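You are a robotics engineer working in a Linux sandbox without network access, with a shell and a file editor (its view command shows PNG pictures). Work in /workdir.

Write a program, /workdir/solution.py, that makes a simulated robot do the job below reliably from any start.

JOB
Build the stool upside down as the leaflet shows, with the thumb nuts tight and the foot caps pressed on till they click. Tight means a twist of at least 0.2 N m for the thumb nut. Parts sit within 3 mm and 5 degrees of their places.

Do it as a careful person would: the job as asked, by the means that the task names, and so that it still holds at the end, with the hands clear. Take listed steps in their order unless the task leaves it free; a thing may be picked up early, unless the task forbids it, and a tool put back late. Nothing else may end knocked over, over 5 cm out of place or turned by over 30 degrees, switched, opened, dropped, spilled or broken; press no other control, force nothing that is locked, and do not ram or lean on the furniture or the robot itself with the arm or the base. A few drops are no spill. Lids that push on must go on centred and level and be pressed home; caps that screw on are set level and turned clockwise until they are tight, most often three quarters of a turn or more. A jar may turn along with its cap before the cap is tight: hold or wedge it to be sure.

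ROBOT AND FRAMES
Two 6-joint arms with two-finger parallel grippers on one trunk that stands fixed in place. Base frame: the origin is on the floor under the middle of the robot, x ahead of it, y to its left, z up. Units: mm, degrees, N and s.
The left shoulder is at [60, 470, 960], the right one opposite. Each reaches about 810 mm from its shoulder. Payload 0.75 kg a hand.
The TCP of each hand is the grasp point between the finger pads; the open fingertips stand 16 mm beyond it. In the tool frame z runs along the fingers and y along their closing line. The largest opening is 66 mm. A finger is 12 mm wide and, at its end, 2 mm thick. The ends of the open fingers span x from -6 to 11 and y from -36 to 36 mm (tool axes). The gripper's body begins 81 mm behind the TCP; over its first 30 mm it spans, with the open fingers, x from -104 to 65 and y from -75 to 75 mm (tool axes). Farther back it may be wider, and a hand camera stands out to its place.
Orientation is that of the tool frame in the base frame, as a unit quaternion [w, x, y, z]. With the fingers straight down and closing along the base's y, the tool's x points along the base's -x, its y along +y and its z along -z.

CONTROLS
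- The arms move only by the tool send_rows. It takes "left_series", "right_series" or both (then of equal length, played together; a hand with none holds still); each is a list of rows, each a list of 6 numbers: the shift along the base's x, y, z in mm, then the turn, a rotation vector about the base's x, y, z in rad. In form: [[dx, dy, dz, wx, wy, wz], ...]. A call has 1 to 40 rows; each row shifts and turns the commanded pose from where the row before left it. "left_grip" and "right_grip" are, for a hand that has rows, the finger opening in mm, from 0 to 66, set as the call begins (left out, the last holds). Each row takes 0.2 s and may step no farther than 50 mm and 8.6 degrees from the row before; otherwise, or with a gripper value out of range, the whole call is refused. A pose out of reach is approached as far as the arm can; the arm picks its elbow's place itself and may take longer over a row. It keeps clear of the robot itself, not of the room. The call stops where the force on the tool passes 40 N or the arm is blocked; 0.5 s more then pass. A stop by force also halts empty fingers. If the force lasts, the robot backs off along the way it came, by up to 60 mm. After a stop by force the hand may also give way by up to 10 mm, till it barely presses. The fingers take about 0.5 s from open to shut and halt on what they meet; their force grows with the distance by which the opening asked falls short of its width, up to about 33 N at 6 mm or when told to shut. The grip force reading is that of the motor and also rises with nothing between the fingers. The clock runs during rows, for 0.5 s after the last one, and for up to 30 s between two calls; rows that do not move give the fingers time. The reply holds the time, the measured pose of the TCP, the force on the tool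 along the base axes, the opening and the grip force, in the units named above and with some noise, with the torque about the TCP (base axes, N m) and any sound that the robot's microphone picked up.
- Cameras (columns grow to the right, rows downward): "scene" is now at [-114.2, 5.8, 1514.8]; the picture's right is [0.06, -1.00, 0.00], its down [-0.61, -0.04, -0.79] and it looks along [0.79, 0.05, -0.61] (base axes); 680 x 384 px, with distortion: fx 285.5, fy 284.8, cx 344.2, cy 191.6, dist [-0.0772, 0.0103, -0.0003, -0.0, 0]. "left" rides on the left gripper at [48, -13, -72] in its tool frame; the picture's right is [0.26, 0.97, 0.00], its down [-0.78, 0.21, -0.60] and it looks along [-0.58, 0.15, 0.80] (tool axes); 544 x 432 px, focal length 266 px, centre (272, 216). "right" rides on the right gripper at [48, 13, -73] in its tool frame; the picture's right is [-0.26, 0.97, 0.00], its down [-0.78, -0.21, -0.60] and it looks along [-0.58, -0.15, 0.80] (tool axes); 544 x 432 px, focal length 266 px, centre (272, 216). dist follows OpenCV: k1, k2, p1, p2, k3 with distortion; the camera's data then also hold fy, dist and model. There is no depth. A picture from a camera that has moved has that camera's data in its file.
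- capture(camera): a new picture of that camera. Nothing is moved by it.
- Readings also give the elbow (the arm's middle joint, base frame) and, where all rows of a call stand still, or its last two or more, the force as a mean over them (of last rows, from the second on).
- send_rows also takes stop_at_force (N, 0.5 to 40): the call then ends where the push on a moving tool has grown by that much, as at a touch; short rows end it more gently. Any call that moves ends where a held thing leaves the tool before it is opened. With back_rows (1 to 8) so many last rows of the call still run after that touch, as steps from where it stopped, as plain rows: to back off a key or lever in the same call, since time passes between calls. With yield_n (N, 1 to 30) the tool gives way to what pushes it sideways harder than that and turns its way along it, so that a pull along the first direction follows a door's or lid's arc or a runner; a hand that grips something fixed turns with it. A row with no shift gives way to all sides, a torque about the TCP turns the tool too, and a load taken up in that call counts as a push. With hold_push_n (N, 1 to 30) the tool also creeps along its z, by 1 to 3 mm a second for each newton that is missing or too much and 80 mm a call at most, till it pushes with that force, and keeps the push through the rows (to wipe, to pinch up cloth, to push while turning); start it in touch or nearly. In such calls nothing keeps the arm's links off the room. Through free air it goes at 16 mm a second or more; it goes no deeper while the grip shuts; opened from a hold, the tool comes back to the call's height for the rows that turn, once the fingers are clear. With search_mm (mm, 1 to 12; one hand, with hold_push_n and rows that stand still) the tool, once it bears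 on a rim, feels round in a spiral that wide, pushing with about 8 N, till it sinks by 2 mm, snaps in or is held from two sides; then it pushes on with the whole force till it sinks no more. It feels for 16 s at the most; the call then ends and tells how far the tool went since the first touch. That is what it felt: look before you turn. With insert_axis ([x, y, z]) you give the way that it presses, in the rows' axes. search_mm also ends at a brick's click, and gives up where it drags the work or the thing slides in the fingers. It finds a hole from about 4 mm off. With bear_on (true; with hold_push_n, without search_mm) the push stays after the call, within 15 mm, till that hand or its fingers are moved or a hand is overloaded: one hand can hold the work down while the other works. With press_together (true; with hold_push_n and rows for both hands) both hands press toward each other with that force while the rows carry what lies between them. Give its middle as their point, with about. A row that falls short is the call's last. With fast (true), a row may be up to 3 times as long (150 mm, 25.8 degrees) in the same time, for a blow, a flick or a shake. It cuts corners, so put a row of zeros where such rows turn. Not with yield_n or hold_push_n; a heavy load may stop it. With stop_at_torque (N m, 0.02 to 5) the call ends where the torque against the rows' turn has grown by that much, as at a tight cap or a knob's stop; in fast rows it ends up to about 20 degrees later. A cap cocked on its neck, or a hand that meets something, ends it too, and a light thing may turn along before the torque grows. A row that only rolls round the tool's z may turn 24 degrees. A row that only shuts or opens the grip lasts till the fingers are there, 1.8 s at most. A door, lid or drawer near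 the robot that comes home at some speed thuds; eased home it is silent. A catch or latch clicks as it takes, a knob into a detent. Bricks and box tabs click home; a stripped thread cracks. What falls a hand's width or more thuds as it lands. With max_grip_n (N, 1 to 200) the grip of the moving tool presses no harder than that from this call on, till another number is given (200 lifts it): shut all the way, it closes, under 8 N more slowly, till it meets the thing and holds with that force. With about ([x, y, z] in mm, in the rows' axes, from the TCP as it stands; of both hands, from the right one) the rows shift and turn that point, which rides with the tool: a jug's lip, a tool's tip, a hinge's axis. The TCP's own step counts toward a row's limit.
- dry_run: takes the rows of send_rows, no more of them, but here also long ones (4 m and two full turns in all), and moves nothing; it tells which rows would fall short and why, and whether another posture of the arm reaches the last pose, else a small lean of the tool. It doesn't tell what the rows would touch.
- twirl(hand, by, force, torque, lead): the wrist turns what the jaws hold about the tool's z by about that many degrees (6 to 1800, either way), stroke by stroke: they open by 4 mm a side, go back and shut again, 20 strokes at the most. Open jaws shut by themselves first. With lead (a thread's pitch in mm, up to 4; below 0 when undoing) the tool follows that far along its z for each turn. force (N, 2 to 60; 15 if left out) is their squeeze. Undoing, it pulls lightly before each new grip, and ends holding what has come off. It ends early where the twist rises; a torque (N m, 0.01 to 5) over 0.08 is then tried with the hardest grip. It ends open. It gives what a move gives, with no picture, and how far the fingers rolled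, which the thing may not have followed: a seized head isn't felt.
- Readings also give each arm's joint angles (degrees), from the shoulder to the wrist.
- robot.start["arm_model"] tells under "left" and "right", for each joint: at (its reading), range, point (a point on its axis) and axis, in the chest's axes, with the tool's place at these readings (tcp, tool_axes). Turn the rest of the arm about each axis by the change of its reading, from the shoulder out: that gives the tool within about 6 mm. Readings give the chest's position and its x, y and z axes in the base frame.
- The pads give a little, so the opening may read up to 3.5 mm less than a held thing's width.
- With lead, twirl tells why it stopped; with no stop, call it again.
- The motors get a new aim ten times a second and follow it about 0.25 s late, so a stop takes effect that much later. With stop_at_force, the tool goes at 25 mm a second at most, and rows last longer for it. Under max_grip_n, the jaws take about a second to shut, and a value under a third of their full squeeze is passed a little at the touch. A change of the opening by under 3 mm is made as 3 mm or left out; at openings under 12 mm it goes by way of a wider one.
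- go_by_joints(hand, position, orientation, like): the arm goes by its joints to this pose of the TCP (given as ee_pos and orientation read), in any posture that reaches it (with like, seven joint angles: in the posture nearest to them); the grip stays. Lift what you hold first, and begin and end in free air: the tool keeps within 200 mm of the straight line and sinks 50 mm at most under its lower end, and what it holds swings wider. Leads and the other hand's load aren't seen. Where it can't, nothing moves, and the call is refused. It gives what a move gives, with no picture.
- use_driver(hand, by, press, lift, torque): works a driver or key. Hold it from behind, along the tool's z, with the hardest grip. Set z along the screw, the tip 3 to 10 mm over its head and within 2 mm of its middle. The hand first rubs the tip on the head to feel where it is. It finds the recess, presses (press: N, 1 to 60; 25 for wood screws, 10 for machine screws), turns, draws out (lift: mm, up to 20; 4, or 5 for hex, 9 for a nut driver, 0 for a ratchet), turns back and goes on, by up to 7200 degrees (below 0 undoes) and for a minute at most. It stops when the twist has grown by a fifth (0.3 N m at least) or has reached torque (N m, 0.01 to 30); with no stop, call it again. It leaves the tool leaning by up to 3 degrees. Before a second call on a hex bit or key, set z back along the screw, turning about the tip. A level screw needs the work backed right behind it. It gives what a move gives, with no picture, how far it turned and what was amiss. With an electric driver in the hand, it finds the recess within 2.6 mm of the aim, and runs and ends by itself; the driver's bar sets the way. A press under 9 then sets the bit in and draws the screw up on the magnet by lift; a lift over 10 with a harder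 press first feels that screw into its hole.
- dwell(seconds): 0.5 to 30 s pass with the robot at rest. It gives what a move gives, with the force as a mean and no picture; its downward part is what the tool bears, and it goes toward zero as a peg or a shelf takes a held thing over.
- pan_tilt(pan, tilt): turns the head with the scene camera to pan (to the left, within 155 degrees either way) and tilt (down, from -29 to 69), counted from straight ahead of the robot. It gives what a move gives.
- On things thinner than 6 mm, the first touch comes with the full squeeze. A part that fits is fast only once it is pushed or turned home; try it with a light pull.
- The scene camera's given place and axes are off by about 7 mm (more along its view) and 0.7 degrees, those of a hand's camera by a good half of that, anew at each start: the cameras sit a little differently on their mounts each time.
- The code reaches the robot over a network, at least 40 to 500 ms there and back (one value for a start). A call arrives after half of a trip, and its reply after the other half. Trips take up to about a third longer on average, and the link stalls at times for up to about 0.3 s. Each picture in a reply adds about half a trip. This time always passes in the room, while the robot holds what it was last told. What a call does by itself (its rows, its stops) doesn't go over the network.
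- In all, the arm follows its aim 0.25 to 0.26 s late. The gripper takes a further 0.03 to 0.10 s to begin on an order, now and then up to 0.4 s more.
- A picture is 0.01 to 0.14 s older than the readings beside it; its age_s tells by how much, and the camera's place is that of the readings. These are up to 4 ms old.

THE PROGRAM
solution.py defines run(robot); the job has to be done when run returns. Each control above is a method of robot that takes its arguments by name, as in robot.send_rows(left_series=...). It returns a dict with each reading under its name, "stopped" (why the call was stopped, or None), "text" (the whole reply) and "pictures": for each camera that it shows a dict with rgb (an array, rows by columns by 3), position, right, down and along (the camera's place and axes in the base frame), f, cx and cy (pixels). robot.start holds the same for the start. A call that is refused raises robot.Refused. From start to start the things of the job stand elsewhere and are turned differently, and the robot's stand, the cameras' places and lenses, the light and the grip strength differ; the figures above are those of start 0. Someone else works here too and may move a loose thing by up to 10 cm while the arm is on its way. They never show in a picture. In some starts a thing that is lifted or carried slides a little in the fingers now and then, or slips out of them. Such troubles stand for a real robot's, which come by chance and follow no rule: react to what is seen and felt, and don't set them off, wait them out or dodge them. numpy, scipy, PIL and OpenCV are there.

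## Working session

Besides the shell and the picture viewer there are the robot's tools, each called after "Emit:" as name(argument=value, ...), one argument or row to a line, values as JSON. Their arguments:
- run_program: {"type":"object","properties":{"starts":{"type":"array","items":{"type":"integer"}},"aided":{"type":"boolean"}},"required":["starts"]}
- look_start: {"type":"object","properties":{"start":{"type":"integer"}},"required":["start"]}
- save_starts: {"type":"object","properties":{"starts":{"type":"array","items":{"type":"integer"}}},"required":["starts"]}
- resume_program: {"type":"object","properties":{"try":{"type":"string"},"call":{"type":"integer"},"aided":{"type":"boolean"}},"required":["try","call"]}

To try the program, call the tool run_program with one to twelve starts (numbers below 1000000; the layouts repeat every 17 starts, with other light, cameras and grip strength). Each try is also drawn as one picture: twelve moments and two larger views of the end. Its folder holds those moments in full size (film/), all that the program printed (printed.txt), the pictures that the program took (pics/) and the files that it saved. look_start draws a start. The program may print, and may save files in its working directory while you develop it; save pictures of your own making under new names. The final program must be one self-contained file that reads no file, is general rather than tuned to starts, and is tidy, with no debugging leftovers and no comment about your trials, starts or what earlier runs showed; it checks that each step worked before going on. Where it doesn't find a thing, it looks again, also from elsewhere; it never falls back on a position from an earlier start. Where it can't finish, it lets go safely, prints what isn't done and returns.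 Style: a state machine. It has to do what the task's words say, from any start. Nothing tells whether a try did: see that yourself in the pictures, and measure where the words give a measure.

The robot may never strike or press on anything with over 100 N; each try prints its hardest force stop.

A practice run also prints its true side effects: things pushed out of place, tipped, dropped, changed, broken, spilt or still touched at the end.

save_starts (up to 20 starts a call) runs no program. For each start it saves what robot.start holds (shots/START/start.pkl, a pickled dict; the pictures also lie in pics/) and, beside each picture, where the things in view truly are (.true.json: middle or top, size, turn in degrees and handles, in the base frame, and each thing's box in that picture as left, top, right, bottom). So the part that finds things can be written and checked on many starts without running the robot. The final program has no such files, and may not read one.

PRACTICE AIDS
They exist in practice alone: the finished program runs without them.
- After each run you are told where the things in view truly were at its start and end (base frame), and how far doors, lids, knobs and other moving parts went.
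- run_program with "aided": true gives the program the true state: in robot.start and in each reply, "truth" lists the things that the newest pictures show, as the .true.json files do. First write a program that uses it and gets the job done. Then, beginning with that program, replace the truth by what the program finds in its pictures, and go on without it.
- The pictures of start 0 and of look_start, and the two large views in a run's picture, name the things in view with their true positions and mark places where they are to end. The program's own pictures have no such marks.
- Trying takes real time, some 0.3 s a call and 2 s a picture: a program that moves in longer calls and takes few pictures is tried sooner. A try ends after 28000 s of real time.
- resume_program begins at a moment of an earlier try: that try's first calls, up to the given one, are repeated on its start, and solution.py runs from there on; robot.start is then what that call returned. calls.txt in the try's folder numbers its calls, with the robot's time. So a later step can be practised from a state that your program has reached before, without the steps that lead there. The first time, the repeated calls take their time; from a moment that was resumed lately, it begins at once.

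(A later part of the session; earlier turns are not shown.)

```bash
cd /workdir; grep -n "PICK \|UPSET\|seat at\|direct cap" runs/034_start205/dbg.txt | cut -c1-200 | tail -60; ls runs/034_start205 | head -20
```

```text
107:  23   40.4   seat at [419.92  90.66 739.18] -1.7 reach 657 shift [-10. -20.   0.] []
123:  37   61.2   seat at [414.24  72.44 739.52] 1.0 reach 648 shift [0. 0. 0.] []
131:  37   61.2 === PICK cpu 10 04:49:33
132:  37   61.2 PICK leg [ 545.27 -300.67  739.49] right cost 3.3 tilt 30 to [291.33 -54.62 761.46] slot
199:  71  118.2 === PICK cpu 17 04:50:26
200:  71  118.2 PICK leg [578.42 381.63 740.32] left cost 4.8 tilt 25 to [287.94 194.32 762.11] slot
270: 111  172.8 === PICK cpu 21 04:51:18
271: 111  172.8 PICK leg [596.14 496.1  739.97] left cost 5.4 tilt 0 to [537.79 197.95 762.09] slot
318: 138  205.1 === PICK cpu 26 04:51:56
319: 138  205.1 PICK leg [ 637.59 -130.99  739.98] right cost 27.0 tilt 50 to [ 694.94 -403.48  740.06] spot
350: 160  249.4 === PICK cpu 28 04:52:30
351: 160  249.4 PICK leg [ 692.34 -407.02  740.02] right cost 8.4 tilt 30 to [542.72 -50.26 762.28] slot
430: 215  323.4 === PICK cpu 34 04:53:50
431: 215  323.4 PICK strap [390.79 418.12 753.95] left cost 2.2 tilt 5 to [485.39  72.62 764.93] slot
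518: 268  391.9 === PICK cpu 38 04:55:03
519: 268  391.9 PICK strap [444.48 413.07 753.92] left cost 2.1 tilt 0 to [345.6   70.18 764.69] slot
559: 293  424.0 === PICK cpu 42 04:55:46
560: 293  424.0 PICK washer [ 385.98 -256.15  758.04] right cost 0.6 tilt 0 to [346.61   0.46 769.9 ] slot
606: 322  462.6 === PICK cpu 46 04:56:35
607: 322  462.6 PICK washer [ 387.45 -306.43  757.86] right cost 4.9 tilt 25 to [486.9    3.84 770.01] slot
657: 350  499.1 === PICK cpu 50 04:57:33
658: 350  499.1 PICK washer [ 384.45 -206.03  757.89] right cost 5.3 tilt 10 to [295.91  69.27 761.63] spot
696: 374  531.0 === PICK cpu 54 04:58:29
697: 374  531.0 PICK washer [293.06  62.5  761.59] left cost 0.2 tilt 0 to [343.96 140.1  769.61] slot
738: 399  566.0 === PICK cpu 59 04:59:23
739: 399  566.0 PICK washer [ 383.03 -155.87  757.78] right cost 5.2 tilt 10 to [294.94  69.32 761.73] spot
774: 423  605.4 === PICK cpu 61 05:00:34
775: 423  605.4 PICK washer [294.1   66.09 761.7 ] left cost 0.5 tilt 0 to [485.61 143.49 770.08] slot
823: 449  642.5 === PICK cpu 66 05:01:37
824: 449  642.5 PICK nut [ 266.17 -324.51  740.21] right cost 1.1 tilt 5 to [347.6   0.6 772.1] slot
833: 452  653.2 UPSET PICK Upset('the nut is not where it was')
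843: 456  658.0 === PICK cpu 69 05:01:50
844: 456  658.0 PICK nut [ 539.14 -255.66  740.13] right cost 0.8 tilt 0 to [347.6    0.53 772.09] slot
942: 561  842.1 === PICK cpu 77 05:09:08
943: 561  842.1 PICK nut [ 303.82 -406.44  740.35] right cost 3.8 tilt 20 to [488.54   4.01 772.39] slot
1075: 723 1125.8 === PICK cpu 90 05:19:03
1076: 723 1125.8 PICK nut [ 457.97 -180.33  740.47] right cost 5.3 tilt 5 to [297.04  70.76 762.18] spot
1107: 744 1168.9 === PICK cpu 93 05:19:47
1108: 744 1168.9 PICK nut [296.58  73.25 762.19] left cost 0.5 tilt 0 to [485.62 144.17 772.36] slot
1118: 751 1193.7 UPSET PICK Upset('the nut is not seen clearly')
1124: 755 1198.5 === PICK cpu 96 05:20:09
1125: 755 1198.5 PICK nut [296.41  73.32 762.  ] left cost 0.5 tilt 0 to [485.63 144.18 772.38] slot
1230: 865 1384.3 === PICK cpu 107 05:26:01
1231: 865 1384.3 PICK nut [ 264.96 -157.31  740.46] right cost 5.0 tilt 5 to [296.69  70.04 762.23] spot
1260: 885 1424.7 === PICK cpu 110 05:26:39
1261: 885 1424.7 PICK nut [297.74  68.88 762.22] left cost 0.2 tilt 0 to [345.4  141.08 772.19] slot
1361: 987 1616.7   direct cap [303.86 555.8  740.51] -> [539.61 198.96 922.3 ] left 1.6 apart 4.4
1362: 987 1616.7 === PICK cpu 120 05:33:01
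1363: 987 1616.7 PICK cap [303.86 555.8  740.51] left cost 1.6 tilt 10 to [539.61 198.96 922.3 ] slot
1425:1029 1694.8   direct cap [503.32 563.78 740.52] -> [289.68 194.92 922.15] left 1.2 apart 4.0
1426:1029 1694.8 === PICK cpu 124 05:35:34
1427:1029 1694.8 PICK cap [503.32 563.78 740.52] left cost 1.2 tilt 0 to [289.68 194.92 922.15] slot
1475:1065 1759.3   direct cap [274.16 492.4  740.51] -> [293.97 -55.04 922.42] left 4.6 apart 4.3
1476:1065 1759.3 === PICK cpu 126 05:38:05
1477:1065 1759.3 PICK cap [274.16 492.4  740.51] left cost 4.6 tilt 25 to [293.97 -55.04 922.42] slot
1535:1101 1803.8   direct cap [621.41 143.64 740.74] -> [545.61 -49.8  922.71] left 1000.7 apart 44.0
1536:1101 1803.8 === PICK cpu 129 05:39:26
calls.pkl
calls.txt
dbg.txt
film
film.png
looks
pics
printed.txt
solution.py
start.pkl
states
```

```bash
cd /workdir; sed -n 296,352p src/l_job.py; cat src/i_room.py
```

```text
            if self._put_on(joint, aside):
                break
            cell.aim_anew(arm)
            cell.line(arm, arm.place.shifted((entry + 12 - joint.miss[2]) * Z), 8, free=False)
        else:
            raise Upset("the %s does not go on" % thing.kind.name)
        self._let_go(arm)
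        self.belief.hand_over(thing, seat, seat.place.inv * joint.place.shifted(NUT_TRAVEL * Z * (thing.kind is NUT)),
                              spread((0.8, 0.8, 2.5), 1.5))
        self._withdraw(arm, HANDLING[thing.kind])
        return State.CHECK

    def check(self):
        move, seat = self.move, self.world.seat
        thing, eyes = move.thing, [move.arm.camera.place.t]
        if thing.kind is NUT or thing.kind is CAP and move.slot.fast:
            move.slot.thing = thing
            self.belief.loosen(thing, SEATED, kept=0.0)
            self.cell.look(move.arm)
            return State.CHOOSE
        support, least = self.cell.look(move.arm).get(thing, 0), 0.55 if thing.kind is WASHER else 0.35
        dbg("CHECK", thing.kind.name, "%.2f" % support, D(thing.place.minus(move.goal)))  #DBG
        while (support < least + 0.1 or not move.slot.holds(thing, seat)) and len(eyes) < 3:
            self.belief.loosen(thing, spread((1, 1, 3), 2))
            if self._look_at(thing.place(thing.kind.middle * (1, 1, 0)), eyes):
                support = self.cell.support.get(thing, 0)
            dbg("CHECK again", thing.kind.name, "%.2f" % support, D(thing.place.minus(move.goal)))  #DBG
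        thing.loose = True
        if support >= least and move.slot.holds(thing, seat):
            return State.CHOOSE
        if support < least or thing.kind.small:
            self.world.lose(thing)
        raise Upset("the %s does not sit right" % thing.kind.name)

    def tighten(self):
        """Turns the nut clockwise, stroke by stroke, till it is down and bears the twist."""
        cell, slot, seat = self.cell, self.slot, self.world.seat
        nut, handling = slot.thing, HANDLING[NUT]
        arm, middle, angle = self.planner.strokes(nut)

        def height():
            return (seat.place.inv * nut.place).t[2] - slot.pose.t[2]

        def goal(r, back=0):
            return Pose(r, (seat.place * slot.pose)((0, 0, np.clip(height(), 0, NUT_TRAVEL) + 10)) - back * r[:, 2])

        cell.travel(arm, goal(middle.r, 45) * AXIS.inv, handling.opening)
        cell.look(arm)
        self._make_sure_of_stool(arm)
        cell.line(arm, goal(middle.r) * AXIS.inv, 10)
        half_way, stalls, misses = arm.aim[5], 0, 0
        for stroke in range(MOST_STROKES):
            span = min(angle, 1150 / max(180 - middle.lean, 1)) if slot.turned < 400 else angle
            self._roll(arm, half_way - span / 2 - arm.aim[5], handling.opening)
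            if stroke % 4 == 0 or stalls or misses:
                self.belief.loosen(nut, spread((0.1, 0.1, 0.7), 0.2))
                cell.look(arm, 250)


# ---------------------------------------------------------------- keeping clear

ROBOT = Kind("robot", 0, [(-400, 190, -700, 700, 0, 835), (-60, 135, 400, 540, 835, 1020), (-60, 135, -540, -400, 835, 1020)])
FALLEN_LEG = Kind("fallen leg", 0, (-110, 110, -110, 110, -60, 165))
BODY_BEADS = [*((0, y, -97, 19) for y in np.linspace(-58, 58, 7)), (-80, 0, -118, 31), (-42, 0, -120, 26), (35, 0, -103, 22),
              (0, 0, -135, 38), (0, 0, -170, 36), (0, 0, -200, 38)]
FOREARM_SHARES, FOREARM_RADIUS = np.linspace(0.12, 0.85, 7), 30.0
DETOURS = grid((0, 60, 130, 220), (-90, 0, 90), (0, 40, 90, 150, 220))


def hand_beads(arm, width):
    """Spheres (x, y, z, radius) that fill the hand, in the tool's frame."""
    beads = [*BODY_BEADS, (48, -13 * arm.side, -83, 17)]
    for depth, side in itertools.product((1.3, 4.5, 9, 15, 22, 31, 42, 55, 70), (1, -1)):
        radius = 1.15 + 0.17 * depth
        for x in np.linspace(-1.9 - 0.363 * depth + radius, 8.2 + 0.2 * depth - radius, 3):
            beads.append((x, side * (width / 2 + 0.1 * depth + radius), 16.3 - depth, radius))
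    return np.array(beads)


def thing_beads(kind, pose):
    """Spheres that fill a thing at this pose."""
    beads = []
    for box in kind.boxes:
        radius = np.ptp(box, axis=1).min() / 2
        axes = [np.linspace(low + radius, high - radius, math.ceil((high - low - 2 * radius) / 20) + 1) for low, high in box]
        beads += [(*point, radius) for point in pose(grid(*axes))]
    return np.array(beads)


def past_ends(q, margin):
    """Whether a joint is nearer to the end of its range than this."""
    return ~np.all((q > JOINT_LOW + margin) & (q < JOINT_HIGH - margin), -1)


def awkwardness(q):
    """The cost of a posture: stretched out, with the wrist straight, or near a joint's end."""
    cost = beyond(-q[..., 2], -50, 12) + beyond(-q[..., 2], -28, 1.5) + beyond(-q[..., 4], -35, 7) + beyond(abs(q[..., 3]), 70, 30)
    cost += np.sum(beyond(q, JOINT_HIGH - 16, 4) + beyond(-q, -JOINT_LOW - 16, 4), -1)
    return np.where(np.isnan(cost), np.inf, cost)


class Room:
    """What stands in the way of an arm."""

    def __init__(self, solids, floor=-np.inf):
        self.solids, self.floor = solids, floor

    @staticmethod
    def of(world, without=None):
        standing = [(t.kind, t.place) for t in world.things if t is not without and not isinstance(t.bearer, Arm)]
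        standing += [(FALLEN_LEG, t.place) for t in world.fallen if t.kind is LEG and t is not without]
        return Room([(ROBOT, Pose()), *standing], world.table.place.t[2])

    def gaps(self, points):
        """How far each point is from the nearest thing, 100 mm at most."""
        flat = points.reshape(-1, 3)
        gaps = np.minimum(flat[:, 2] - self.floor, 100)
        for kind, place in self.solids:
            corners = place(kind.corners)
            near = np.arange(len(flat))
            for axis in (2, 1, 0):
                values = flat[near, axis]
                near = near[(values > corners[:, axis].min() - 70) & (values < corners[:, axis].max() + 70)]
            local = place.inv(flat[near])[:, None]
            out = np.maximum(kind.boxes[..., 0] - local, local - kind.boxes[..., 1])
            gaps[near] = np.minimum(gaps[near], np.min(np.linalg.norm(np.maximum(out, 0), axis=2) + np.minimum(out.max(2), 0), 1))
        return gaps.reshape(points.shape[:-1])

    def crowding(self, points, radii):
        """The cost of spheres lying nearer to things than is safe; the larger ones need more room."""
        want = 1.2 + 0.45 * radii
        short = np.max(1 - (self.gaps(points) - radii) / want, -1)
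        return beyond(short, 0, 0.35) + beyond(short, 0.85, 0.05)

    def rate(self, arm, q, beads):
        """The cost of each posture, with the hand and the forearm among the things."""
        cost = awkwardness(q)
        fair = cost < 25
        cost[fair] += self.crowding(*arm_beads(arm, q[fair], beads))
        return cost


def arm_beads(arm, q, beads):
    """The centres and radii of the spheres of the hand and the forearm."""
    links = Links(arm.shoulder, q)
    forearm = links.wrist[..., None, :] + FOREARM_SHARES[:, None] * (links.elbow - links.wrist)[..., None, :]
    return np.concatenate([links.tool(beads[:, :3]), forearm], -2), np.r_[beads[:, 3], np.full(len(FOREARM_SHARES), FOREARM_RADIUS)]


class Route:
    """A way for an arm from where it is to a pose of its tool, by two points at most that are raised or drawn in."""

    def __init__(self, world, arm, tool, grip=None, without=None):
        self.world, self.room, self.arm, held = world, Room.of(world, without), arm, arm.held
        self.beads = np.vstack([hand_beads(arm, max(arm.width, grip or 0)), *([thing_beads(held.kind, held.pose)] if held else [])])
        self.upright = held.pose.r[:, 2] if held and held.kind is LEG and held.place.lean < 15 else None
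        start, goal = arm.q + arm.errors[OFFSETS], arm.joints_for(tool, None) + arm.errors[OFFSETS]
        lowest = start[1] if arm.pinned(start) else -np.inf
        highest = max(goal[1], lowest) if arm.pinned(goal) else np.inf
        outs, ins = self._detours(start, lowest, highest), self._detours(goal, lowest, highest)
        leaving, arriving = self._cost(self._between(start, outs, 9)), self._cost(self._between(ins, goal, 9))
        tips = [Links(arm.shoulder, q).tool.t for q in (outs, ins)]
        least = leaving[:, None] + arriving + np.linalg.norm(tips[0][:, None] - tips[1], axis=2)
        best, corners = np.inf, (start, goal)
        for i, j in np.transpose(np.unravel_index(np.argsort(least, axis=None)[:400], least.shape)):
            if least[i, j] > 0.8 * best:
                break
            cost = leaving[i] + arriving[j] + self._cost(self._between(outs[i], ins[j], self._count(outs[i], ins[j], 3.0)))
            if cost < best:
                best, corners = cost, (start, outs[i], ins[j], goal)
        path = np.vstack([self._between(a, b, self._count(a, b, 1.0)) for a, b in zip(corners, corners[1:])])
        self.q = np.array(arm.within_strength(path - arm.errors[OFFSETS])) + arm.errors[OFFSETS]
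        self.steps, self.gaps = self._measure(self.q)
        dbg("  route", arm.name[0], "to", tool.t, "q", self.q[-1].round(), "length %.0f least gap %.1f" % (self.steps.sum(), self.gaps.min()))  #DBG
        if self.gaps.min() < min(self.gaps[0], self.gaps[-1], 2) - 1:
            raise NoWay("no free way")

    def _detours(self, q, lowest, highest):
        shoulder = self.arm.shoulder
        tool = Links(shoulder, q).tool
        shifts = DETOURS[1:] @ about(2, heading(shoulder - tool.t)).T
        found = solve_joints(shoulder, Pose(np.tile(tool.r, (len(shifts), 1, 1)), tool.t + shifts), q)
        found = with_shoulder_at(shoulder, found, np.clip(found[:, 1], lowest, highest))
        found = found[awkwardness(found) < 12 + awkwardness(q)]
        return np.vstack([q, found[np.unique((found / 2).round(), axis=0, return_index=True)[1]]])

    @staticmethod
    def _count(a, b, degrees):
        return int(np.max(abs(b - a) * (1, 1, 1, 0.5, 0.5, 0.3)) / degrees) + 3

    def _between(self, a, b, count):
        """Postures from a to b, with the wrist turned so that what has to stay upright does."""
        q = a[..., None, :] + np.linspace(0, 1, count)[:, None] * (b - a)[..., None, :]
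        if self.upright is None:
            return q
        links = Links(self.arm.shoulder, q)
        up = links.tool.r @ self.upright
        righting = unit(np.cross(up, Z)) * np.arccos(np.minimum(up[..., 2:], 1))
        r = turn(righting.reshape(-1, 3)).reshape(links.tool.r.shape) @ links.tool.r
        righted = solve_joints(self.arm.shoulder, Pose(r, links.wrist + HAND * r[..., 2]), q)
        return np.where(np.isnan(righted), q, righted)

    def _measure(self, q):
        points, radii = arm_beads(self.arm, q, self.beads)
        return np.linalg.norm(np.diff(points, axis=-3), axis=-1).max(-1), np.min(self.room.gaps(points) - radii, -1)

    def _cost(self, q):
        steps, gaps = self._measure(q)
        readings = q - self.arm.errors[OFFSETS]
        danger = beyond(-gaps, -30, 10) + 8 * beyond(-gaps, -10, 3) + 0.2 * awkwardness(readings) + 100 * past_ends(readings, 6)
        if self.arm.held:
            load = Links(self.arm.shoulder, q).tool(self.arm.held.pose.t)
            danger += beyond(load[..., 2], TABLE_Z + 90, 70) + np.minimum(beyond(-self.world.inside_table(load), -80, 40), 6)
        beyond_strength = np.maximum(-np.diff(q[..., 1]), 0) * self.arm.pinned(q[..., 1:, :])
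        return np.sum(steps * (1 + (danger[..., 1:] + danger[..., :-1]) / 2) + 2000 * beyond_strength, -1)

    def path(self):
        """The joint readings for each row: slow near things and at both ends."""
        way = np.r_[0, np.cumsum(self.steps)]
        speed = np.clip(10 + 0.9 * ndimage.minimum_filter1d(self.gaps, 9), 12, 48 if self.upright is None else 32)
        speed = np.minimum(speed, 5 + np.sqrt(22 * np.minimum(way, way[-1] - way)))
        times = np.r_[0, np.cumsum(2 * self.steps / (speed[1:] + speed[:-1]))]
        marks = np.linspace(0, times[-1], int(times[-1]) + 2)[1:]
        return list(np.transpose([np.interp(marks, times, angles) for angles in self.q.T]) - self.arm.errors[OFFSETS])
```

```bash
cd /workdir; ls runs/034_start205/pics | head -5; ls runs/034_start205/pics | tail -5; grep -n "cap" runs/034_start205/dbg.txt | grep -v "look " | head -20 | cut -c1-200; cat dev/all.py; cat src/h_world.py
```

```text
000_left.json
000_left.png
000_right.json
000_right.png
000_scene.json
982_left.png
985_left.json
985_left.png
996_left.json
996_left.png
26:   8   15.8   nut/cap [617.5  142.   738.74] clar 0.35 hole 0.04 nut 0.45 0.13 cap 0.49 0.23
27:   8   15.8   sighting cap [615.29 140.51 738.74] sup 0.49 like 0.93 shine -0.57
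28:   8   15.8   new cap [615.29 140.51 738.74] 11 0.49
29:   8   15.8   nut/cap [ 260.   -160.5   738.74] clar 0.45 hole 1.45 nut 0.69 0.31 cap 0.26 0.14
35:  10   18.6   nut/cap [618.58 140.58 738.73] clar 0.48 hole -0.22 nut 0.24 0.14 cap 0.52 0.31
36:  10   18.6   sighting cap [616.24 140.73 738.73] sup 0.52 like 0.99 shine -0.79
40:  12   21.8   nut/cap [502.5  561.16 738.81] clar 0.66 hole -0.01 nut 0.24 0.13 cap 0.71 0.34
41:  12   21.8   sighting cap [502.99 560.67 738.81] sup 0.71 like 0.99 shine -0.72
42:  12   21.8   new cap [502.99 560.67 738.81] 56 0.71
46:  14   24.5   nut/cap [305.   556.68 739.31] clar 0.67 hole -0.00 nut 0.30 0.11 cap 0.56 0.26
47:  14   24.5   sighting cap [304.01 554.54 739.31] sup 0.56 like 0.99 shine -0.75
48:  14   24.5   new cap [304.01 554.54 739.31] 44 0.56
49:  14   24.5   nut/cap [272.5  494.18 739.31] clar 0.74 hole -0.02 nut 0.31 0.11 cap 0.77 0.32
50:  14   24.5   sighting cap [273.72 491.46 739.31] sup 0.77 like 0.99 shine -0.81
51:  14   24.5   new cap [273.72 491.46 739.31] 18 0.77
52:  14   24.5   nut/cap [862.5  181.68 739.31] clar 0.16 hole -0.23 nut 0.14 0.08 cap 0.27 0.13
53:  14   24.5   sighting cap [855.1  181.49 739.31] sup 0.27 like 0.51 shine 0.72
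54:  14   24.5   nut/cap [290.   244.18 739.31] clar 0.57 hole -0.26 nut 0.17 0.09 cap 0.20 0.09
55:  14   24.5   sighting cap [290.11 246.97 739.31] sup 0.20 like 0.58 shine -1.85
62:  17   31.2   nut/cap [ 262.5  -160.    739.86] clar 0.74 hole 1.84 nut 0.94 0.54 cap 0.43 0.19
# common dev imports
__name__='lib'
for _m in ('inhand','views'):
    exec(open(f'/workdir/dev/{_m}.py').read().replace("exec(open('/workdir/dev/lib.py').read())","") if _m=='views' else open(f'/workdir/dev/{_m}.py').read())


# ---------------------------------------------------------------- the things on the table

STOCK = {SEAT: 1, RACK: 1, LEG: 4, STRAP: 2, NUT: 4, CAP: 4, WASHER: 4}
WORK_AREA = np.array([215.0, 950, -720, 720])
RESTING, ASKEW = spread((5, 5, 0.15), 0.1, 4), spread((5, 5, 4), 5, 5)


def overlap(area, centre, reach):
    return np.clip(np.repeat(centre[:2], 2) + reach * np.array([-1, 1, -1, 1]), np.repeat(area[::2], 2), np.repeat(area[1::2], 2))


class World:
    """Keeps track of the things from picture to picture."""

    def __init__(self):
        self.belief = Belief()
        self.table = Thing(Pose(None, (0, 0, TABLE_Z)))
        self.belief.add(self.table, spread((0, 0, 3), 0))
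        self.things, self.fallen, self.outline, self.grain = [], [], None, 0.0
        self.last_seen = {}

    @property
    def seat(self):
        return next(iter(self.of(SEAT)), None)

    def of(self, kind):
        return [t for t in self.things if t.kind is kind]

    def short_of(self):
        return [kind for kind, count in STOCK.items() if sum(t.kind is kind for t in self.things + self.fallen) < count]

    def add(self, kind, place, sigmas):
        thing = Thing(place, None, kind)
        self.belief.add(thing, np.zeros(6))
        self.things.append(thing)
        self.lay(thing, place, sigmas)
        return thing

    def lay(self, thing, place, sigmas):
        bearer = self.seat if thing.kind is not SEAT and self.over_seat(place(thing.kind.middle)) else self.table
        self.belief.hand_over(thing, bearer, bearer.place.inv * place, sigmas)

    def forget(self, thing):
        self.last_seen[thing.kind] = thing.place(thing.kind.middle)
        self.things = [t for t in self.things if t is not thing and t.bearer is not thing]

    def lose(self, thing):
        self.forget(thing)
        self.miss(thing.kind)

    def miss(self, kind):
        """Notes that a thing of this kind lies somewhere about the place where one was last seen, any way up."""
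        near = self.last_seen.get(kind, self.seat.place.t)
        self.fallen.append(Thing(Pose(None, (*near[:2], self.level(near) + kind.blot_height)), None, kind))

    def over_seat(self, points):
        return self.seat is not None and abs(self.seat.place.inv(points)[..., :2]).max(-1) < SEAT_HALF

    def inside_table(self, points):
        """How far these points lie within the table's edge."""
        return -np.max(points[..., :2] @ self.outline[:, :2].T + self.outline[:, 2], -1)

    def lies_flat(self, thing):
        """Whether it lies on a surface, not on a peg."""
        return (thing.bearer is not self.table or thing.pose.t[2] < PEG_TOP / 2) and not thing.tipped

    def astray(self, thing):
        """Whether a leg or a strap has come to lie on something where it is in the way."""
        return not thing.kind.small and (thing.tipped or thing.bearer is self.seat or thing.kind is LEG and thing.pose.t[2] > 4)

    def level(self, point):
        """The height of the table or the seat below this point."""
        return self.table.place.t[2] + SEAT_TOP * self.over_seat(point)

    def ground(self, kind, point):
        """How high above the table a thing of this kind lies at this point."""
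        if kind is not SEAT and self.over_seat(point):
            return SEAT_TOP
        if kind is WASHER and any(np.all(abs(t.place.inv(point)[:2]) < (100, 18)) for t in self.of(RACK)):
            return PEG_TOP
        if kind is STRAP and (len(self.of(REST)) < 2 or any(np.linalg.norm((t.place.t - point)[:2]) < 35 for t in self.of(REST))):
            return REST_TOP
        return 0.0

    def in_view(self, picture, thing):
        """The share of the thing that nothing hides."""
        points = thing.place(thing.kind.inside)
        shown = picture.shows(picture.project(points))
        for other in self.things:
            if other is not thing:
                for part in other.shape[:4]:
                    if isinstance(part, Solid):
                        shown &= ~part.hides(other.place.inv(points), other.place.inv(picture.pose.t))
        return shown.mean()

    def study(self, picture, camera, reach):
        """Learns from a picture where the things within reach are, and which have gone or come. Returns their support."""
        near = [t for t in self.things if t.shape and np.linalg.norm(t.place.t - picture.pose.t) < reach + 150 * (t.kind is SEAT)]
        near = [t for t in near if picture.shows(picture.project(t.place(t.kind.inside)), -40).any()]
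        self._take_bearings(picture, camera, near)
        support = self.belief.fit(picture, camera, near, near)
        parts = [t for t in support if t is self.seat or t.bearer is self.seat and not t.loose]
        if len(parts) > 1 and self.stool_support(support) < 0.45 and self._doubt(camera) < 1.0:
            support.update(self._find_stool(picture, camera, parts, near))
        sure = any(s >= t.kind.least_support for t, s in support.items()) or self._doubt(camera) < 1.0
        if sure:
            anew = [t for t in near if t.loose and not t.tipped and self._review(picture, t, support.get(t))]
            anew += self._discover(picture, reach)
            support.update(self.belief.fit(picture, camera, anew, near + anew))
        if support.get(self.seat, 0) > SEAT.least_support and not any(t.bearer is self.seat for t in self.of(LEG)):
            self.grain += grain(picture, self.seat.place)
        return support

    def find_in_hand(self, picture, arm, play, support):
        """Looks for a held thing where it may have slid or swung in the fingers. Returns its support."""
        thing, grip = arm.held, arm.place * Pose(None, GRIP)
        up = max([*thing.pose.r.T, *-thing.pose.r.T], key=grip.r[2].dot)
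        axes = np.array([up, unit(np.cross(Y, up)), Y])

        def moves(tries):
            return grip * Pose(turn(np.radians(tries[:, 2:] @ axes[1:]))) * Pose(None, tries[:, :2] @ axes[:2]) * grip.inv

        swing = 25 if thing.kind in (LEG, STRAP) else 12
        place = hunt(picture, [thing], moves, (-play[0], -play[1], -4, -swing), (2, play[1], 4, swing)) * thing.place
        place, better, _ = fit_alone([picture], thing.kind, place, spread((2, 0.12, 2), 3), (), grip)
        dbg("  in hand", "%.2f -> %.2f" % (support, better), D((arm.place.inv * place).minus(thing.pose)))  #DBG
        if better < max(support + 0.15, 0.53):
            return support
        self.belief.hand_over(thing, arm, arm.place.inv * place, spread((1, 0.3, 1), 1.5), GRIP)
        return self.belief.fit(picture, arm.camera, [thing], [thing]).get(thing, 0.0)

    def stool_support(self, support):
        return max((s for t, s in support.items() if t is self.seat or t.bearer is self.seat and not t.loose), default=0.0)

    def _find_stool(self, picture, camera, parts, near):
        """Looks for the stool where it may have been dragged to. Returns the support of the things if it is found."""
        seat, before, middle = self.seat, self.seat.pose, Pose(None, self.seat.place.t)
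        move = hunt(picture, parts, lambda tries: middle * Pose(about(2, tries[:, 2]), tries * (1, 1, 0)) * middle.inv, (-22, -22, -6), (22, 22, 6))
        seat.pose = self.table.place.inv * move * seat.place
        self.belief.loosen(seat, spread((1.5, 1.5, 0), 0, 0.7))
        support = self.belief.fit(picture, camera, parts, near, 0.52)
        dbg("  stool", D(seat.pose.minus(before)), " ".join("%s %.2f" % (t.kind.name[:4], s) for t, s in support.items()))  #DBG
        if self.stool_support(support) < 0.52:
            seat.pose = before
            return {}
        return {**support, **self.belief.fit(picture, camera, [t for t in near if t not in parts], near)}

    def _doubt(self, camera):
        """By how many degrees the camera may be turned from where it is thought to look."""
        rates = camera.rates(camera.place.t, len(self.belief.cov))[3:]
        return math.degrees(np.sqrt(np.trace(rates @ self.belief.cov @ rates.T)))

    def _take_bearings(self, picture, camera, things):
        doubt, marks = self._doubt(camera), [t for t in things if t.kind in (SEAT, LEG, STRAP, RACK) and t.loose]
        if doubt > 1.8 and marks:
            found, likely = coarse_turn(picture, marks, min(2.2 * doubt, 14))
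            dbg("  bearings", "%.1f" % doubt, np.degrees(found), likely)  #DBG
            if likely:
                self.belief.observe(camera.rates(camera.place.t, len(self.belief.cov))[3:], found, np.radians([1.0] * 3))
                picture.pose = camera.place

    def _review(self, picture, thing, support):
        """Looks for a thing that the picture does not bear out. Tells whether it was found elsewhere."""
        if thing not in self.things or self.in_view(picture, thing) < (0.25 if thing.kind is SEAT else 0.6):
            return False
        others = [t for t in self.things if t is not thing and t.bearer is not thing and t.kind not in (SEAT, RACK, REST)]
        claim(picture, [t for t in others if t.kind.paint == thing.kind.paint or thing.kind.paint == "wood"])
        suits = likeness(picture, thing.kind, thing.place) / picture.shows(picture.project(thing.place(thing.kind.inside))).mean()
        claim(picture, others)
        support = support or 0.0
        fair = support >= thing.kind.least_support and (suits > 0.3 or thing.kind is SEAT)
        if fair and (support > 0.5 or thing.kind is SEAT):
            return self._sort_again(picture, thing, others)
        area = overlap(WORK_AREA, thing.place.t, 25 if fair else 130)
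        for kind, place, sigmas, better in self._sightings(picture, thing.kind, area, others):
            if better > (support + 0.12) * fair and (kind is thing.kind or np.linalg.norm(place.t - thing.place.t) < 12):
                turned_by = wrap(place.yaw - thing.place.yaw, kind.period) if kind.period else 0
                dbg("  found again", thing.kind.name, thing.place.t, "->", kind.name, place.t, "%.0f" % turned_by, support, "%.2f %.2f" % (suits, better))  #DBG
                thing.kind = kind
                self.lay(thing, Pose.flat(*place.t, thing.place.yaw + turned_by), sigmas)
                return True
        if suits < 0.25 and not fair and support < 0.5 and thing.kind is not SEAT and all(t.kind.small for t in self.fallen):
            dbg("  gone", thing.kind.name, thing.place.t, support, "%.2f" % suits)  #DBG
            self.forget(thing)
        return False

    def _sort_again(self, picture, thing, others):
        """Tells nut from cap anew when this is the clearest view of it yet."""
        clarity = self._clarity(picture, thing.place)
        if thing.kind not in (NUT, CAP) or clarity < 1.1 * thing.clarity or self.in_view(picture, thing) < 1:
            return False
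        thing.clarity = clarity
        kind, place, _ = self._nut_or_cap(picture, thing.place, others)
        if kind is thing.kind and (kind is NUT or abs(wrap(place.yaw - thing.place.yaw, 90)) < 8):
            return False
        dbg("  sorted again", thing.kind.name, "->", kind.name, place.t)  #DBG
        thing.kind = kind
        self.lay(thing, place, RESTING)
        return True

    @staticmethod
    def _clarity(picture, place):
        sight = picture.pose.t - place.t
        return picture.f * sight[2] / (sight @ sight)

    @staticmethod
    def _nut_or_cap(picture, place, others):
        screens = [(t.shape, t.place) for t in others if np.linalg.norm(t.place.t - place.t) < 250]
        nut = fit_alone([picture], NUT, place, spread((5, 5, 0), 0), screens)
        caps = [fit_alone([picture], CAP, Pose.flat(*place.t, place.yaw + yaw), spread((5, 5, 0), 0, 15), screens) for yaw in (0, 30, 60)]
        cap = max(caps, key=lambda fit: fit[2])
        dbg("  nut/cap", place.t, "clar %.2f hole %.2f nut %.2f %.2f cap %.2f %.2f" % (World._clarity(picture, place), hole_depth(picture, nut[0]), *nut[1:], *cap[1:]))  #DBG
        return (NUT, *nut[:2]) if hole_depth(picture, nut[0]) + nut[2] - cap[2] > 0.08 else (CAP, *cap[:2])

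    def _sightings(self, picture, kind, area, others):
        """Things of this kind that the picture shows in the area, besides the others: kind, place, spread and support."""
        levels = {0.0, self.ground(kind, np.r_[area[::2], 0]), *(self.ground(kind, t.place.t) for t in self.things)}
        hits = [p for level in levels for p in spot(picture, kind, area, self.table.place.t[2] + level, 0.4 if kind is SEAT else 0.55)[:12]
                if self.ground(kind, p.t) == level and self.inside_table(p(kind.middle)) > 8]
        screens = [(t.shape, t.place) for t in others]
        for place in sorted(hits, key=lambda p: -likeness(picture, kind, p)):
            if likeness(picture, kind, place) < (0.4 if kind is SEAT else 0.55):
                continue
            sort = kind
            if kind in (NUT, CAP):
                sort, place, support = self._nut_or_cap(picture, place, others)
            else:
                starts = [place * Pose.flat(*kind.middle, yaw) * Pose(None, -kind.middle) for yaw in ((0, 90, 180, 270) if kind is LEG else (0,))]
                place, support, _ = max((fit_alone([picture], kind, p, spread((5, 5, 0), 0, 8), screens) for p in starts), key=lambda fit: fit[2])
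            dbg("  sighting", sort.name, place.t, "sup %.2f like %.2f shine %.2f" % (support, likeness(picture, kind, place), shine(picture, kind, place)))  #DBG
            if kind is SEAT or (support > 0.45 and self._shade_suits(picture, kind, place)):
                yield sort, place, ASKEW if kind is not SEAT and self.over_seat(place.t) else RESTING, support

    @staticmethod
    def _shade_suits(picture, kind, place):
        return {"black": shine(picture, kind, place) < -0.15, "steel": shine(picture, kind, place) > -0.2}.get(kind.paint, True)

    def _discover(self, picture, reach):
        """Adds the things that the picture shows and that are still wanting."""
        found, area = [], overlap(WORK_AREA, picture.pose.t, reach)
        for kind in dict.fromkeys(NUT if kind is CAP else kind for kind in self.short_of()):
            if kind.small and (picture.pose.t[2] > 1300 or self.fallen):
                continue
            others = [t for t in self.things if t.kind not in (SEAT, RACK, REST)]
            claim(picture, others)
            for sort, place, sigmas, support in self._sightings(picture, kind, area, others):
                if np.linalg.norm(place.t - picture.pose.t) > reach or kind is NUT and self._taken(place.t):
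                    continue
                thing = self.add(sort, place, sigmas)
                dbg("  new", sort.name, place.t, "%.0f" % place.yaw, "%.2f" % support)  #DBG
                thing.clarity = self._clarity(picture, place)
                if sort is STRAP and len(self.of(REST)) < 2:
                    self.add(REST, place.shifted(-REST_TOP * Z), np.zeros(6))
                found.append(thing)
                others.append(thing)
                claim(picture, others)
                if kind is not NUT and kind not in self.short_of():
                    break
        return found

    def _taken(self, point):
        """Whether one of the larger things on the table stands at this point."""
        return any(np.all(abs(t.place.inv(point) - t.kind.middle)[:2] < (t.kind.corners.max(0) - t.kind.middle)[:2] + 6)
                   for t in self.things if t.kind in (REST, RACK, STRAP, LEG))

    def hints(self, picture):
        """Where to look for what is wanting: at its last place, at dark spots in the head's picture, at things of which there are too many."""
        short = self.short_of()
        claim(picture, [t for t in self.things if t.kind is not SEAT])
        spots = [p.t for p in spot(picture, NUT, WORK_AREA, TABLE_Z, 0.5) if self.inside_table(p.t) > 8 and not self._taken(p.t)]
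        doubted = [t for t in self.things if t.loose and len(self.of(t.kind)) > STOCK.get(t.kind, 9) or t.kind is RACK and WASHER in short]
        last = [self.last_seen[kind] for kind in short if kind.small and kind in self.last_seen]
        return [*last, *spots[:6] * (NUT in short or CAP in short), *(t.place.t for t in sorted(doubted, key=lambda t: t.clarity))]

    def traces(self, picture, kind):
        """Where the picture shows something that may be a fallen part of this kind."""
        claim(picture, self.of(STRAP), 2)
        straps = picture.claimed > 0
        if kind is WASHER and straps.any():
            straps &= picture.grey < 1.5 * np.median(picture.grey[straps])
        claim(picture, [t for t in self.things if t.kind.paint in (kind.paint, "black", "steel") and t.kind is not STRAP], 2)
        picture.claimed[straps] = 1
        for box in SEAT.boxes[1:]:
            picture.cover(picture.claimed, self.seat.place(grid(*box)))
        floor = picture.on_level(np.indices(picture.size).T, self.table.place.t[2])
        picture.claimed[~table_top(picture) & (self.inside_table(floor) < 25) & kind.small] = 1
        level = self.table.place.t[2] + kind.blot_height
        low, high = blots(picture, kind, level + 3), blots(picture, kind, level + SEAT_TOP + 5)
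        points = np.vstack([low[~self.over_seat(low)], high[self.over_seat(high)]])
        return points[self.inside_table(points) > 5]

    def find_fallen(self, pictures, thing, near):
        """Works out from several pictures how a fallen part lies near this point. Tells whether it is there."""
        screens = [(t.shape, t.place) for t in self.things if np.linalg.norm(t.place.t - near) < 200 + thing.kind.radius]
        kind, floor = thing.kind, self.table.place.t[2]
        if kind.small:
            centre = centre_of_blot(pictures, kind, near)
            on_stud = np.linalg.norm((self.seat.place.inv(centre) - STUDS)[:, :2], axis=1).min() < 6
            kinds = [k for k in STOCK if k.small and k.paint == kind.paint and len(self.of(k)) < STOCK[k]] or [kind]
            options = [(*size_up(pictures, k, centre, screens, room), k) for k in kinds for room in [Room.of(self, thing), None][:1 + on_stud]]
            closeness, support, place, kind = max(options, key=lambda option: option[0])
        else:
            for picture in pictures:
                claim(picture, [t for t in self.things if t.kind.paint == kind.paint], 2)
            closeness, support, place = locate(pictures, kind, near, screens, floor)
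            on_stud = False
        dbg("  sized up", kind.name, "%.2f %.2f lean %.0f" % (closeness, support, place.lean), place(kind.middle))  #DBG
        faint = on_stud and kind is NUT
        if support < kind.least_support + (0.05 if faint else 0.14) or closeness < 0.17 * (not faint) or place(kind.hull)[:, 2].min() < floor - 4:
            return False
        for lost in [t for t in self.fallen if t.kind is kind][:1]:
            self.fallen.remove(lost)
        self.add(kind, place, spread(1.5, 4 if place.lean > 5 and kind.small else 1, 4)).clarity = np.inf
        return thing not in self.fallen

    def chart(self, picture):
        """Takes the table's outline and the leaflet's place from a picture of the whole table."""
        self.outline = table_outline(picture)
        for place in spot(picture, LEAFLET, (450, 1000, -500, 500), TABLE_Z, 0.7)[:1]:
            self.add(LEAFLET, place, np.zeros(6))
```

View /workdir/runs/034_start205/film.png

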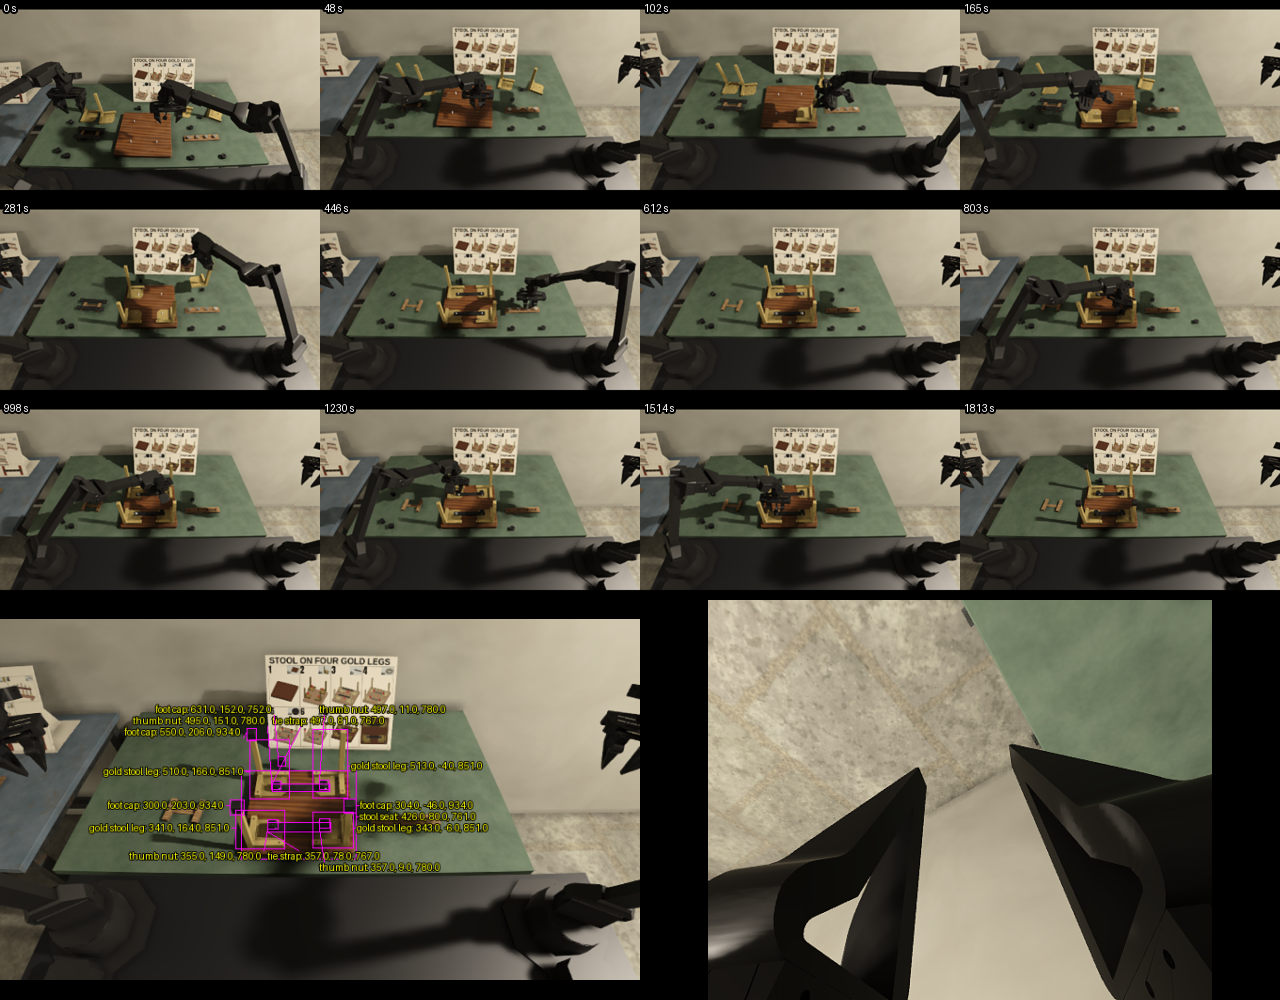

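```bash
cd /workdir; sed -n 1,40p dev/inhand.py | cut -c1-200; ls runs/034_start205/states | sort -n | tr '\n' ' '; cat src/e_parts.py
```

```text
# inhand.py KIND RUN... : first looks at held parts: support at the hand-over pose, outline thickening (mm)
exec(open('/workdir/dev/relook.py').read().split("if __name__")[0])
import re
def held_looks(kindname,runs):
    for run in runs:
        L=open(f'/workdir/runs/{run}/dbg.txt').read().splitlines()
        for l in L:
            if '=== FIT' in l:
                call=int(l.split()[0]); job=load_job(run,call); arm=job.move.arm
                if arm.held and arm.held.kind.name==kindname:
                    try: p=arm.develop(pic_at(run,call))
                    except Exception as e: continue
                    yield run,call,job,arm,p
if __name__=='__main__':
  for run,call,job,arm,p in held_looks(sys.argv[1],sys.argv[2:]):
    t=arm.held; nominal=arm.place*job.move.grasp.inv
    place,s,c=fit_alone([p],t.kind,nominal,spread((1,1,0.01),0.01),(),arm.place*Pose(None,GRIP))
    e=Edges(p,t.kind.shape,place,3,(),2.); m=e.misfit(p,place); k=p.f/np.linalg.norm(place.t-p.pose.t)
    o=e.outline&(e.weight>.2)
    print(run[4:],call,arm.name[0],'tilt %2.0f'%(180-job.move.grasp.lean),'sup %.2f'%s,'too wide by %.2f +- %.2f mm'%(np.median(m[o])/k,np.std(m[o])/k),'n',o.sum(),e.expected,'shift',((place.t-nominal
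0.pkl 23.pkl 37.pkl 48.pkl 70.pkl 71.pkl 82.pkl 110.pkl 111.pkl 120.pkl 137.pkl 138.pkl 152.pkl 160.pkl 171.pkl 214.pkl 215.pkl 229.pkl 267.pkl 268.pkl 277.pkl 292.pkl 293.pkl 308.pkl 321.pkl 322.pkl 332.pkl 349.pkl 350.pkl 362.pkl 374.pkl 386.pkl 398.pkl 399.pkl 411.pkl 423.pkl 434.pkl 448.pkl 449.pkl 452.pkl 456.pkl 467.pkl 483.pkl 484.pkl 561.pkl 572.pkl 593.pkl 594.pkl 723.pkl 735.pkl 744.pkl 751.pkl 755.pkl 764.pkl 786.pkl 787.pkl 865.pkl 876.pkl 885.pkl 896.pkl 918.pkl 919.pkl 987.pkl 997.pkl 1028.pkl 1029.pkl 1039.pkl 1064.pkl 1065.pkl 1075.pkl 1100.pkl 1101.pkl 

# ---------------------------------------------------------------- the parts

SEAT_HALF, SEAT_TOP, STUD_TOP, STUD_AT, POST_AT = 150.0, 22.0, 42.0, 70.0, 125.0
POST_TOP, PLATE_TOP, STRAP_TOP, WASHER_TOP, NUT_TOP, CAP_TOP, CAP_DEPTH = 178.0, 3.0, 5.0, 2.0, 17.0, 24.0, 18.0
REST_TOP, PEG_TOP, PEGS = 14.0, 18.0, (-75, -25, 25, 75)
PLATE_HOLE = np.array([55.0, 55.0, 0.0])
CORNERS = np.array([(-1, -1), (1, -1), (1, 1), (-1, 1)])
STUDS = np.c_[CORNERS * STUD_AT, np.full(4, 33.0)]


class Kind:
    """A kind of thing: its shape, the boxes that it fills, points inside and outside by which it is spotted,
    and, if it is small, the ways it can come to lie after a fall (leans, each with the span of its headings)."""

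    def __init__(self, name, period, boxes, shape=(), paint=None, inside=(), outside=(), leans=()):
        self.name, self.period, self.shape, self.paint = name, period, shape, paint
        self.boxes = np.array(boxes, float).reshape(-1, 3, 2)
        self.inside, self.outside = (np.vstack(p) if p else None for p in (inside, outside))
        self.corners = np.vstack([grid(*box) for box in self.boxes])
        self.hull = np.vstack([part.corners for part in shape if isinstance(part, Solid)] or [self.corners])
        self.middle = (self.corners.min(0) + self.corners.max(0)) / 2
        self.radius = np.linalg.norm((self.corners - self.middle)[:, :2], axis=1).max()
        self.stances = [about(2, np.arange(0, span, 15)) @ about(1, lean) for lean, span in leans]
        self.small, self.blot_height = bool(leans), min(self.middle[2], 35)
        self.least_support = 0.2 if paint == "black" else 0.3


def seat_kind():
    levels = [(2, 0), (0, 2), (0, SEAT_TOP - 2), (2, SEAT_TOP)]
    shape = [Solid([(rounded_square(SEAT_HALF - inset, 12 - inset), z) for inset, z in levels], "wood")]
    boxes = [(-SEAT_HALF, SEAT_HALF, -SEAT_HALF, SEAT_HALF, 0, SEAT_TOP)]
    for x, y in CORNERS * STUD_AT:
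        shape.append(turned([(3, SEAT_TOP), (3, STUD_TOP - 0.8), (2.2, STUD_TOP)], "steel", (x, y), 16))
        boxes.append((x - 3, x + 3, y - 3, y + 3, SEAT_TOP, STUD_TOP))
    for corner, place in itertools.product(CORNERS, ((125, 49), (49, 125))):
        shape.append(turned([(2, SEAT_TOP), (2, 29), (0.8, 31)], "steel", corner * place, 8))
    return Kind("seat", 90, boxes, shape, "wood", [along(rounded_square(142, 12), SEAT_TOP, 40), along(circle(50), SEAT_TOP, 8)],
                [along(rounded_square(165, 20), 11, 40)])


def leg_kind():
    plate = np.array([[8, 8], [82, 8], [82, 66], [66, 82], [8, 82]], float)
    shape = [prism(rounded_square(8, 1.2, 2), 0, POST_TOP, "gold"),
             prism(oblong(8, 88, -7.8, 7.8), 0, 15.8, "gold"), prism(oblong(-7.8, 7.8, 8, 88), 0, 15.8, "gold"),
             prism(plate, 0, PLATE_TOP, "gold"), Hole(circle(3.4, PLATE_HOLE[:2]), PLATE_TOP, "gold"),
             Hole(circle(2.3, (76, 0)), 16, "gold"), Hole(circle(2.3, (0, 76)), 16, "gold")]
    boxes = [(-8, 8, -8, 8, 0, POST_TOP), (8, 88, -8, 8, 0, 16), (-8, 8, 8, 88, 0, 16), (8, 82, 8, 82, 0, PLATE_TOP)]
    inside = [grid([0], [0], range(30, 171, 10)), along(oblong(0, 73, 0, 73), 6, 20), along(circle(18, (38, 38)), 6, 4)]
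    outside = [along(oblong(-22, 98, -22, 98), 6, 28), grid((-15, 15), (-15, 15), (90, 130, 170))]
    return Kind("leg", 360, boxes, shape, "gold", inside, outside)


SEAT, LEG = seat_kind(), leg_kind()
STRAP = Kind("strap", 180, (-85, 85, -12, 12, 0, STRAP_TOP),
             [prism(oblong(-85, 85, -12, 12), 0, STRAP_TOP, "black", False),
              *(Hole(circle(4.4, (x, 0)), STRAP_TOP, "black") for x in (-STUD_AT, STUD_AT))],
             "black", [along(oblong(-80, 80, -7, 7), 4, 30)], [along(oblong(-93, 93, -20, 20), 4, 40)])
WASHER = Kind("washer", 0, (-9, 9, -9, 9, 0, WASHER_TOP),
              [turned([(10, 0), (10, WASHER_TOP)], "bright"), Hole(circle(3.5), WASHER_TOP, "steel"), Hole(circle(3.5), 0, "steel", -1)],
              "steel", [along(circle(7), 2, 12)], [along(circle(14), 2, 16)], ((0, 1), (20, 360), (55, 360), (90, 180)))
NUT = Kind("nut", 0, (-12, 12, -12, 12, 0, NUT_TOP),
           [turned([(12, 5), (12.65, 6), (12.65, NUT_TOP - 1), (11.6, NUT_TOP)], "black"), turned([(7.5, 0), (7.5, 5)], "black"),
            Hole(circle(3.7), NUT_TOP, "black"), Hole(circle(3.3), 0, "black", -1)],
           "black", [along(circle(9), 12, 12), along(circle(4), 12, 4)], [along(circle(23), 12, 20)],
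           ((0, 1), (15, 360), (42, 360), (90, 360), (135, 360), (165, 360), (180, 1)))
CAP = Kind("cap", 90, (-11, 11, -11, 11, 0, CAP_TOP),
           [Solid([(oblong(-half, half, -half, half), z) for half, z in ((11, 0), (11, CAP_TOP - 2), (9.5, CAP_TOP))], "black", True),
            Hole(oblong(-8.5, 8.5, -8.5, 8.5), 0, "black", -1)],
           "black", [NUT.inside], [NUT.outside], ((0, 90), (15, 360), (75, 360), (90, 360), (105, 360), (165, 360), (180, 90)))
RACK = Kind("washer board", 180, [(-100, 100, -18, 18, 0, 6), *((x - 4, x + 4, -4, 4, 0, 21) for x in PEGS)],
            [prism(oblong(-100, 100, -18, 18), 0, 6, "wood", False)],
            "wood", [along(oblong(-95, 95, -12, 12), 6, 30)], [along(oblong(-110, 110, -28, 28), 6, 40)])
REST = Kind("strap rest", 180, [(x - 7, x + 7, -30, 30, 0, REST_TOP) for x in (-46, 46)])
LEAFLET = Kind("leaflet", 360, [(15 * k, 130 - 15 * k, -212, 212, 100 * k, 100 * k + 100) for k in range(3)], (), "steel",
               [grid([3], np.linspace(-200, 200, 21), [8]), grid([10], (-204, -198, 198, 204), [30])],
               [grid([-12], np.linspace(-200, 200, 21), [0]), grid([10], (-232, -222, 222, 232), [30])])
```

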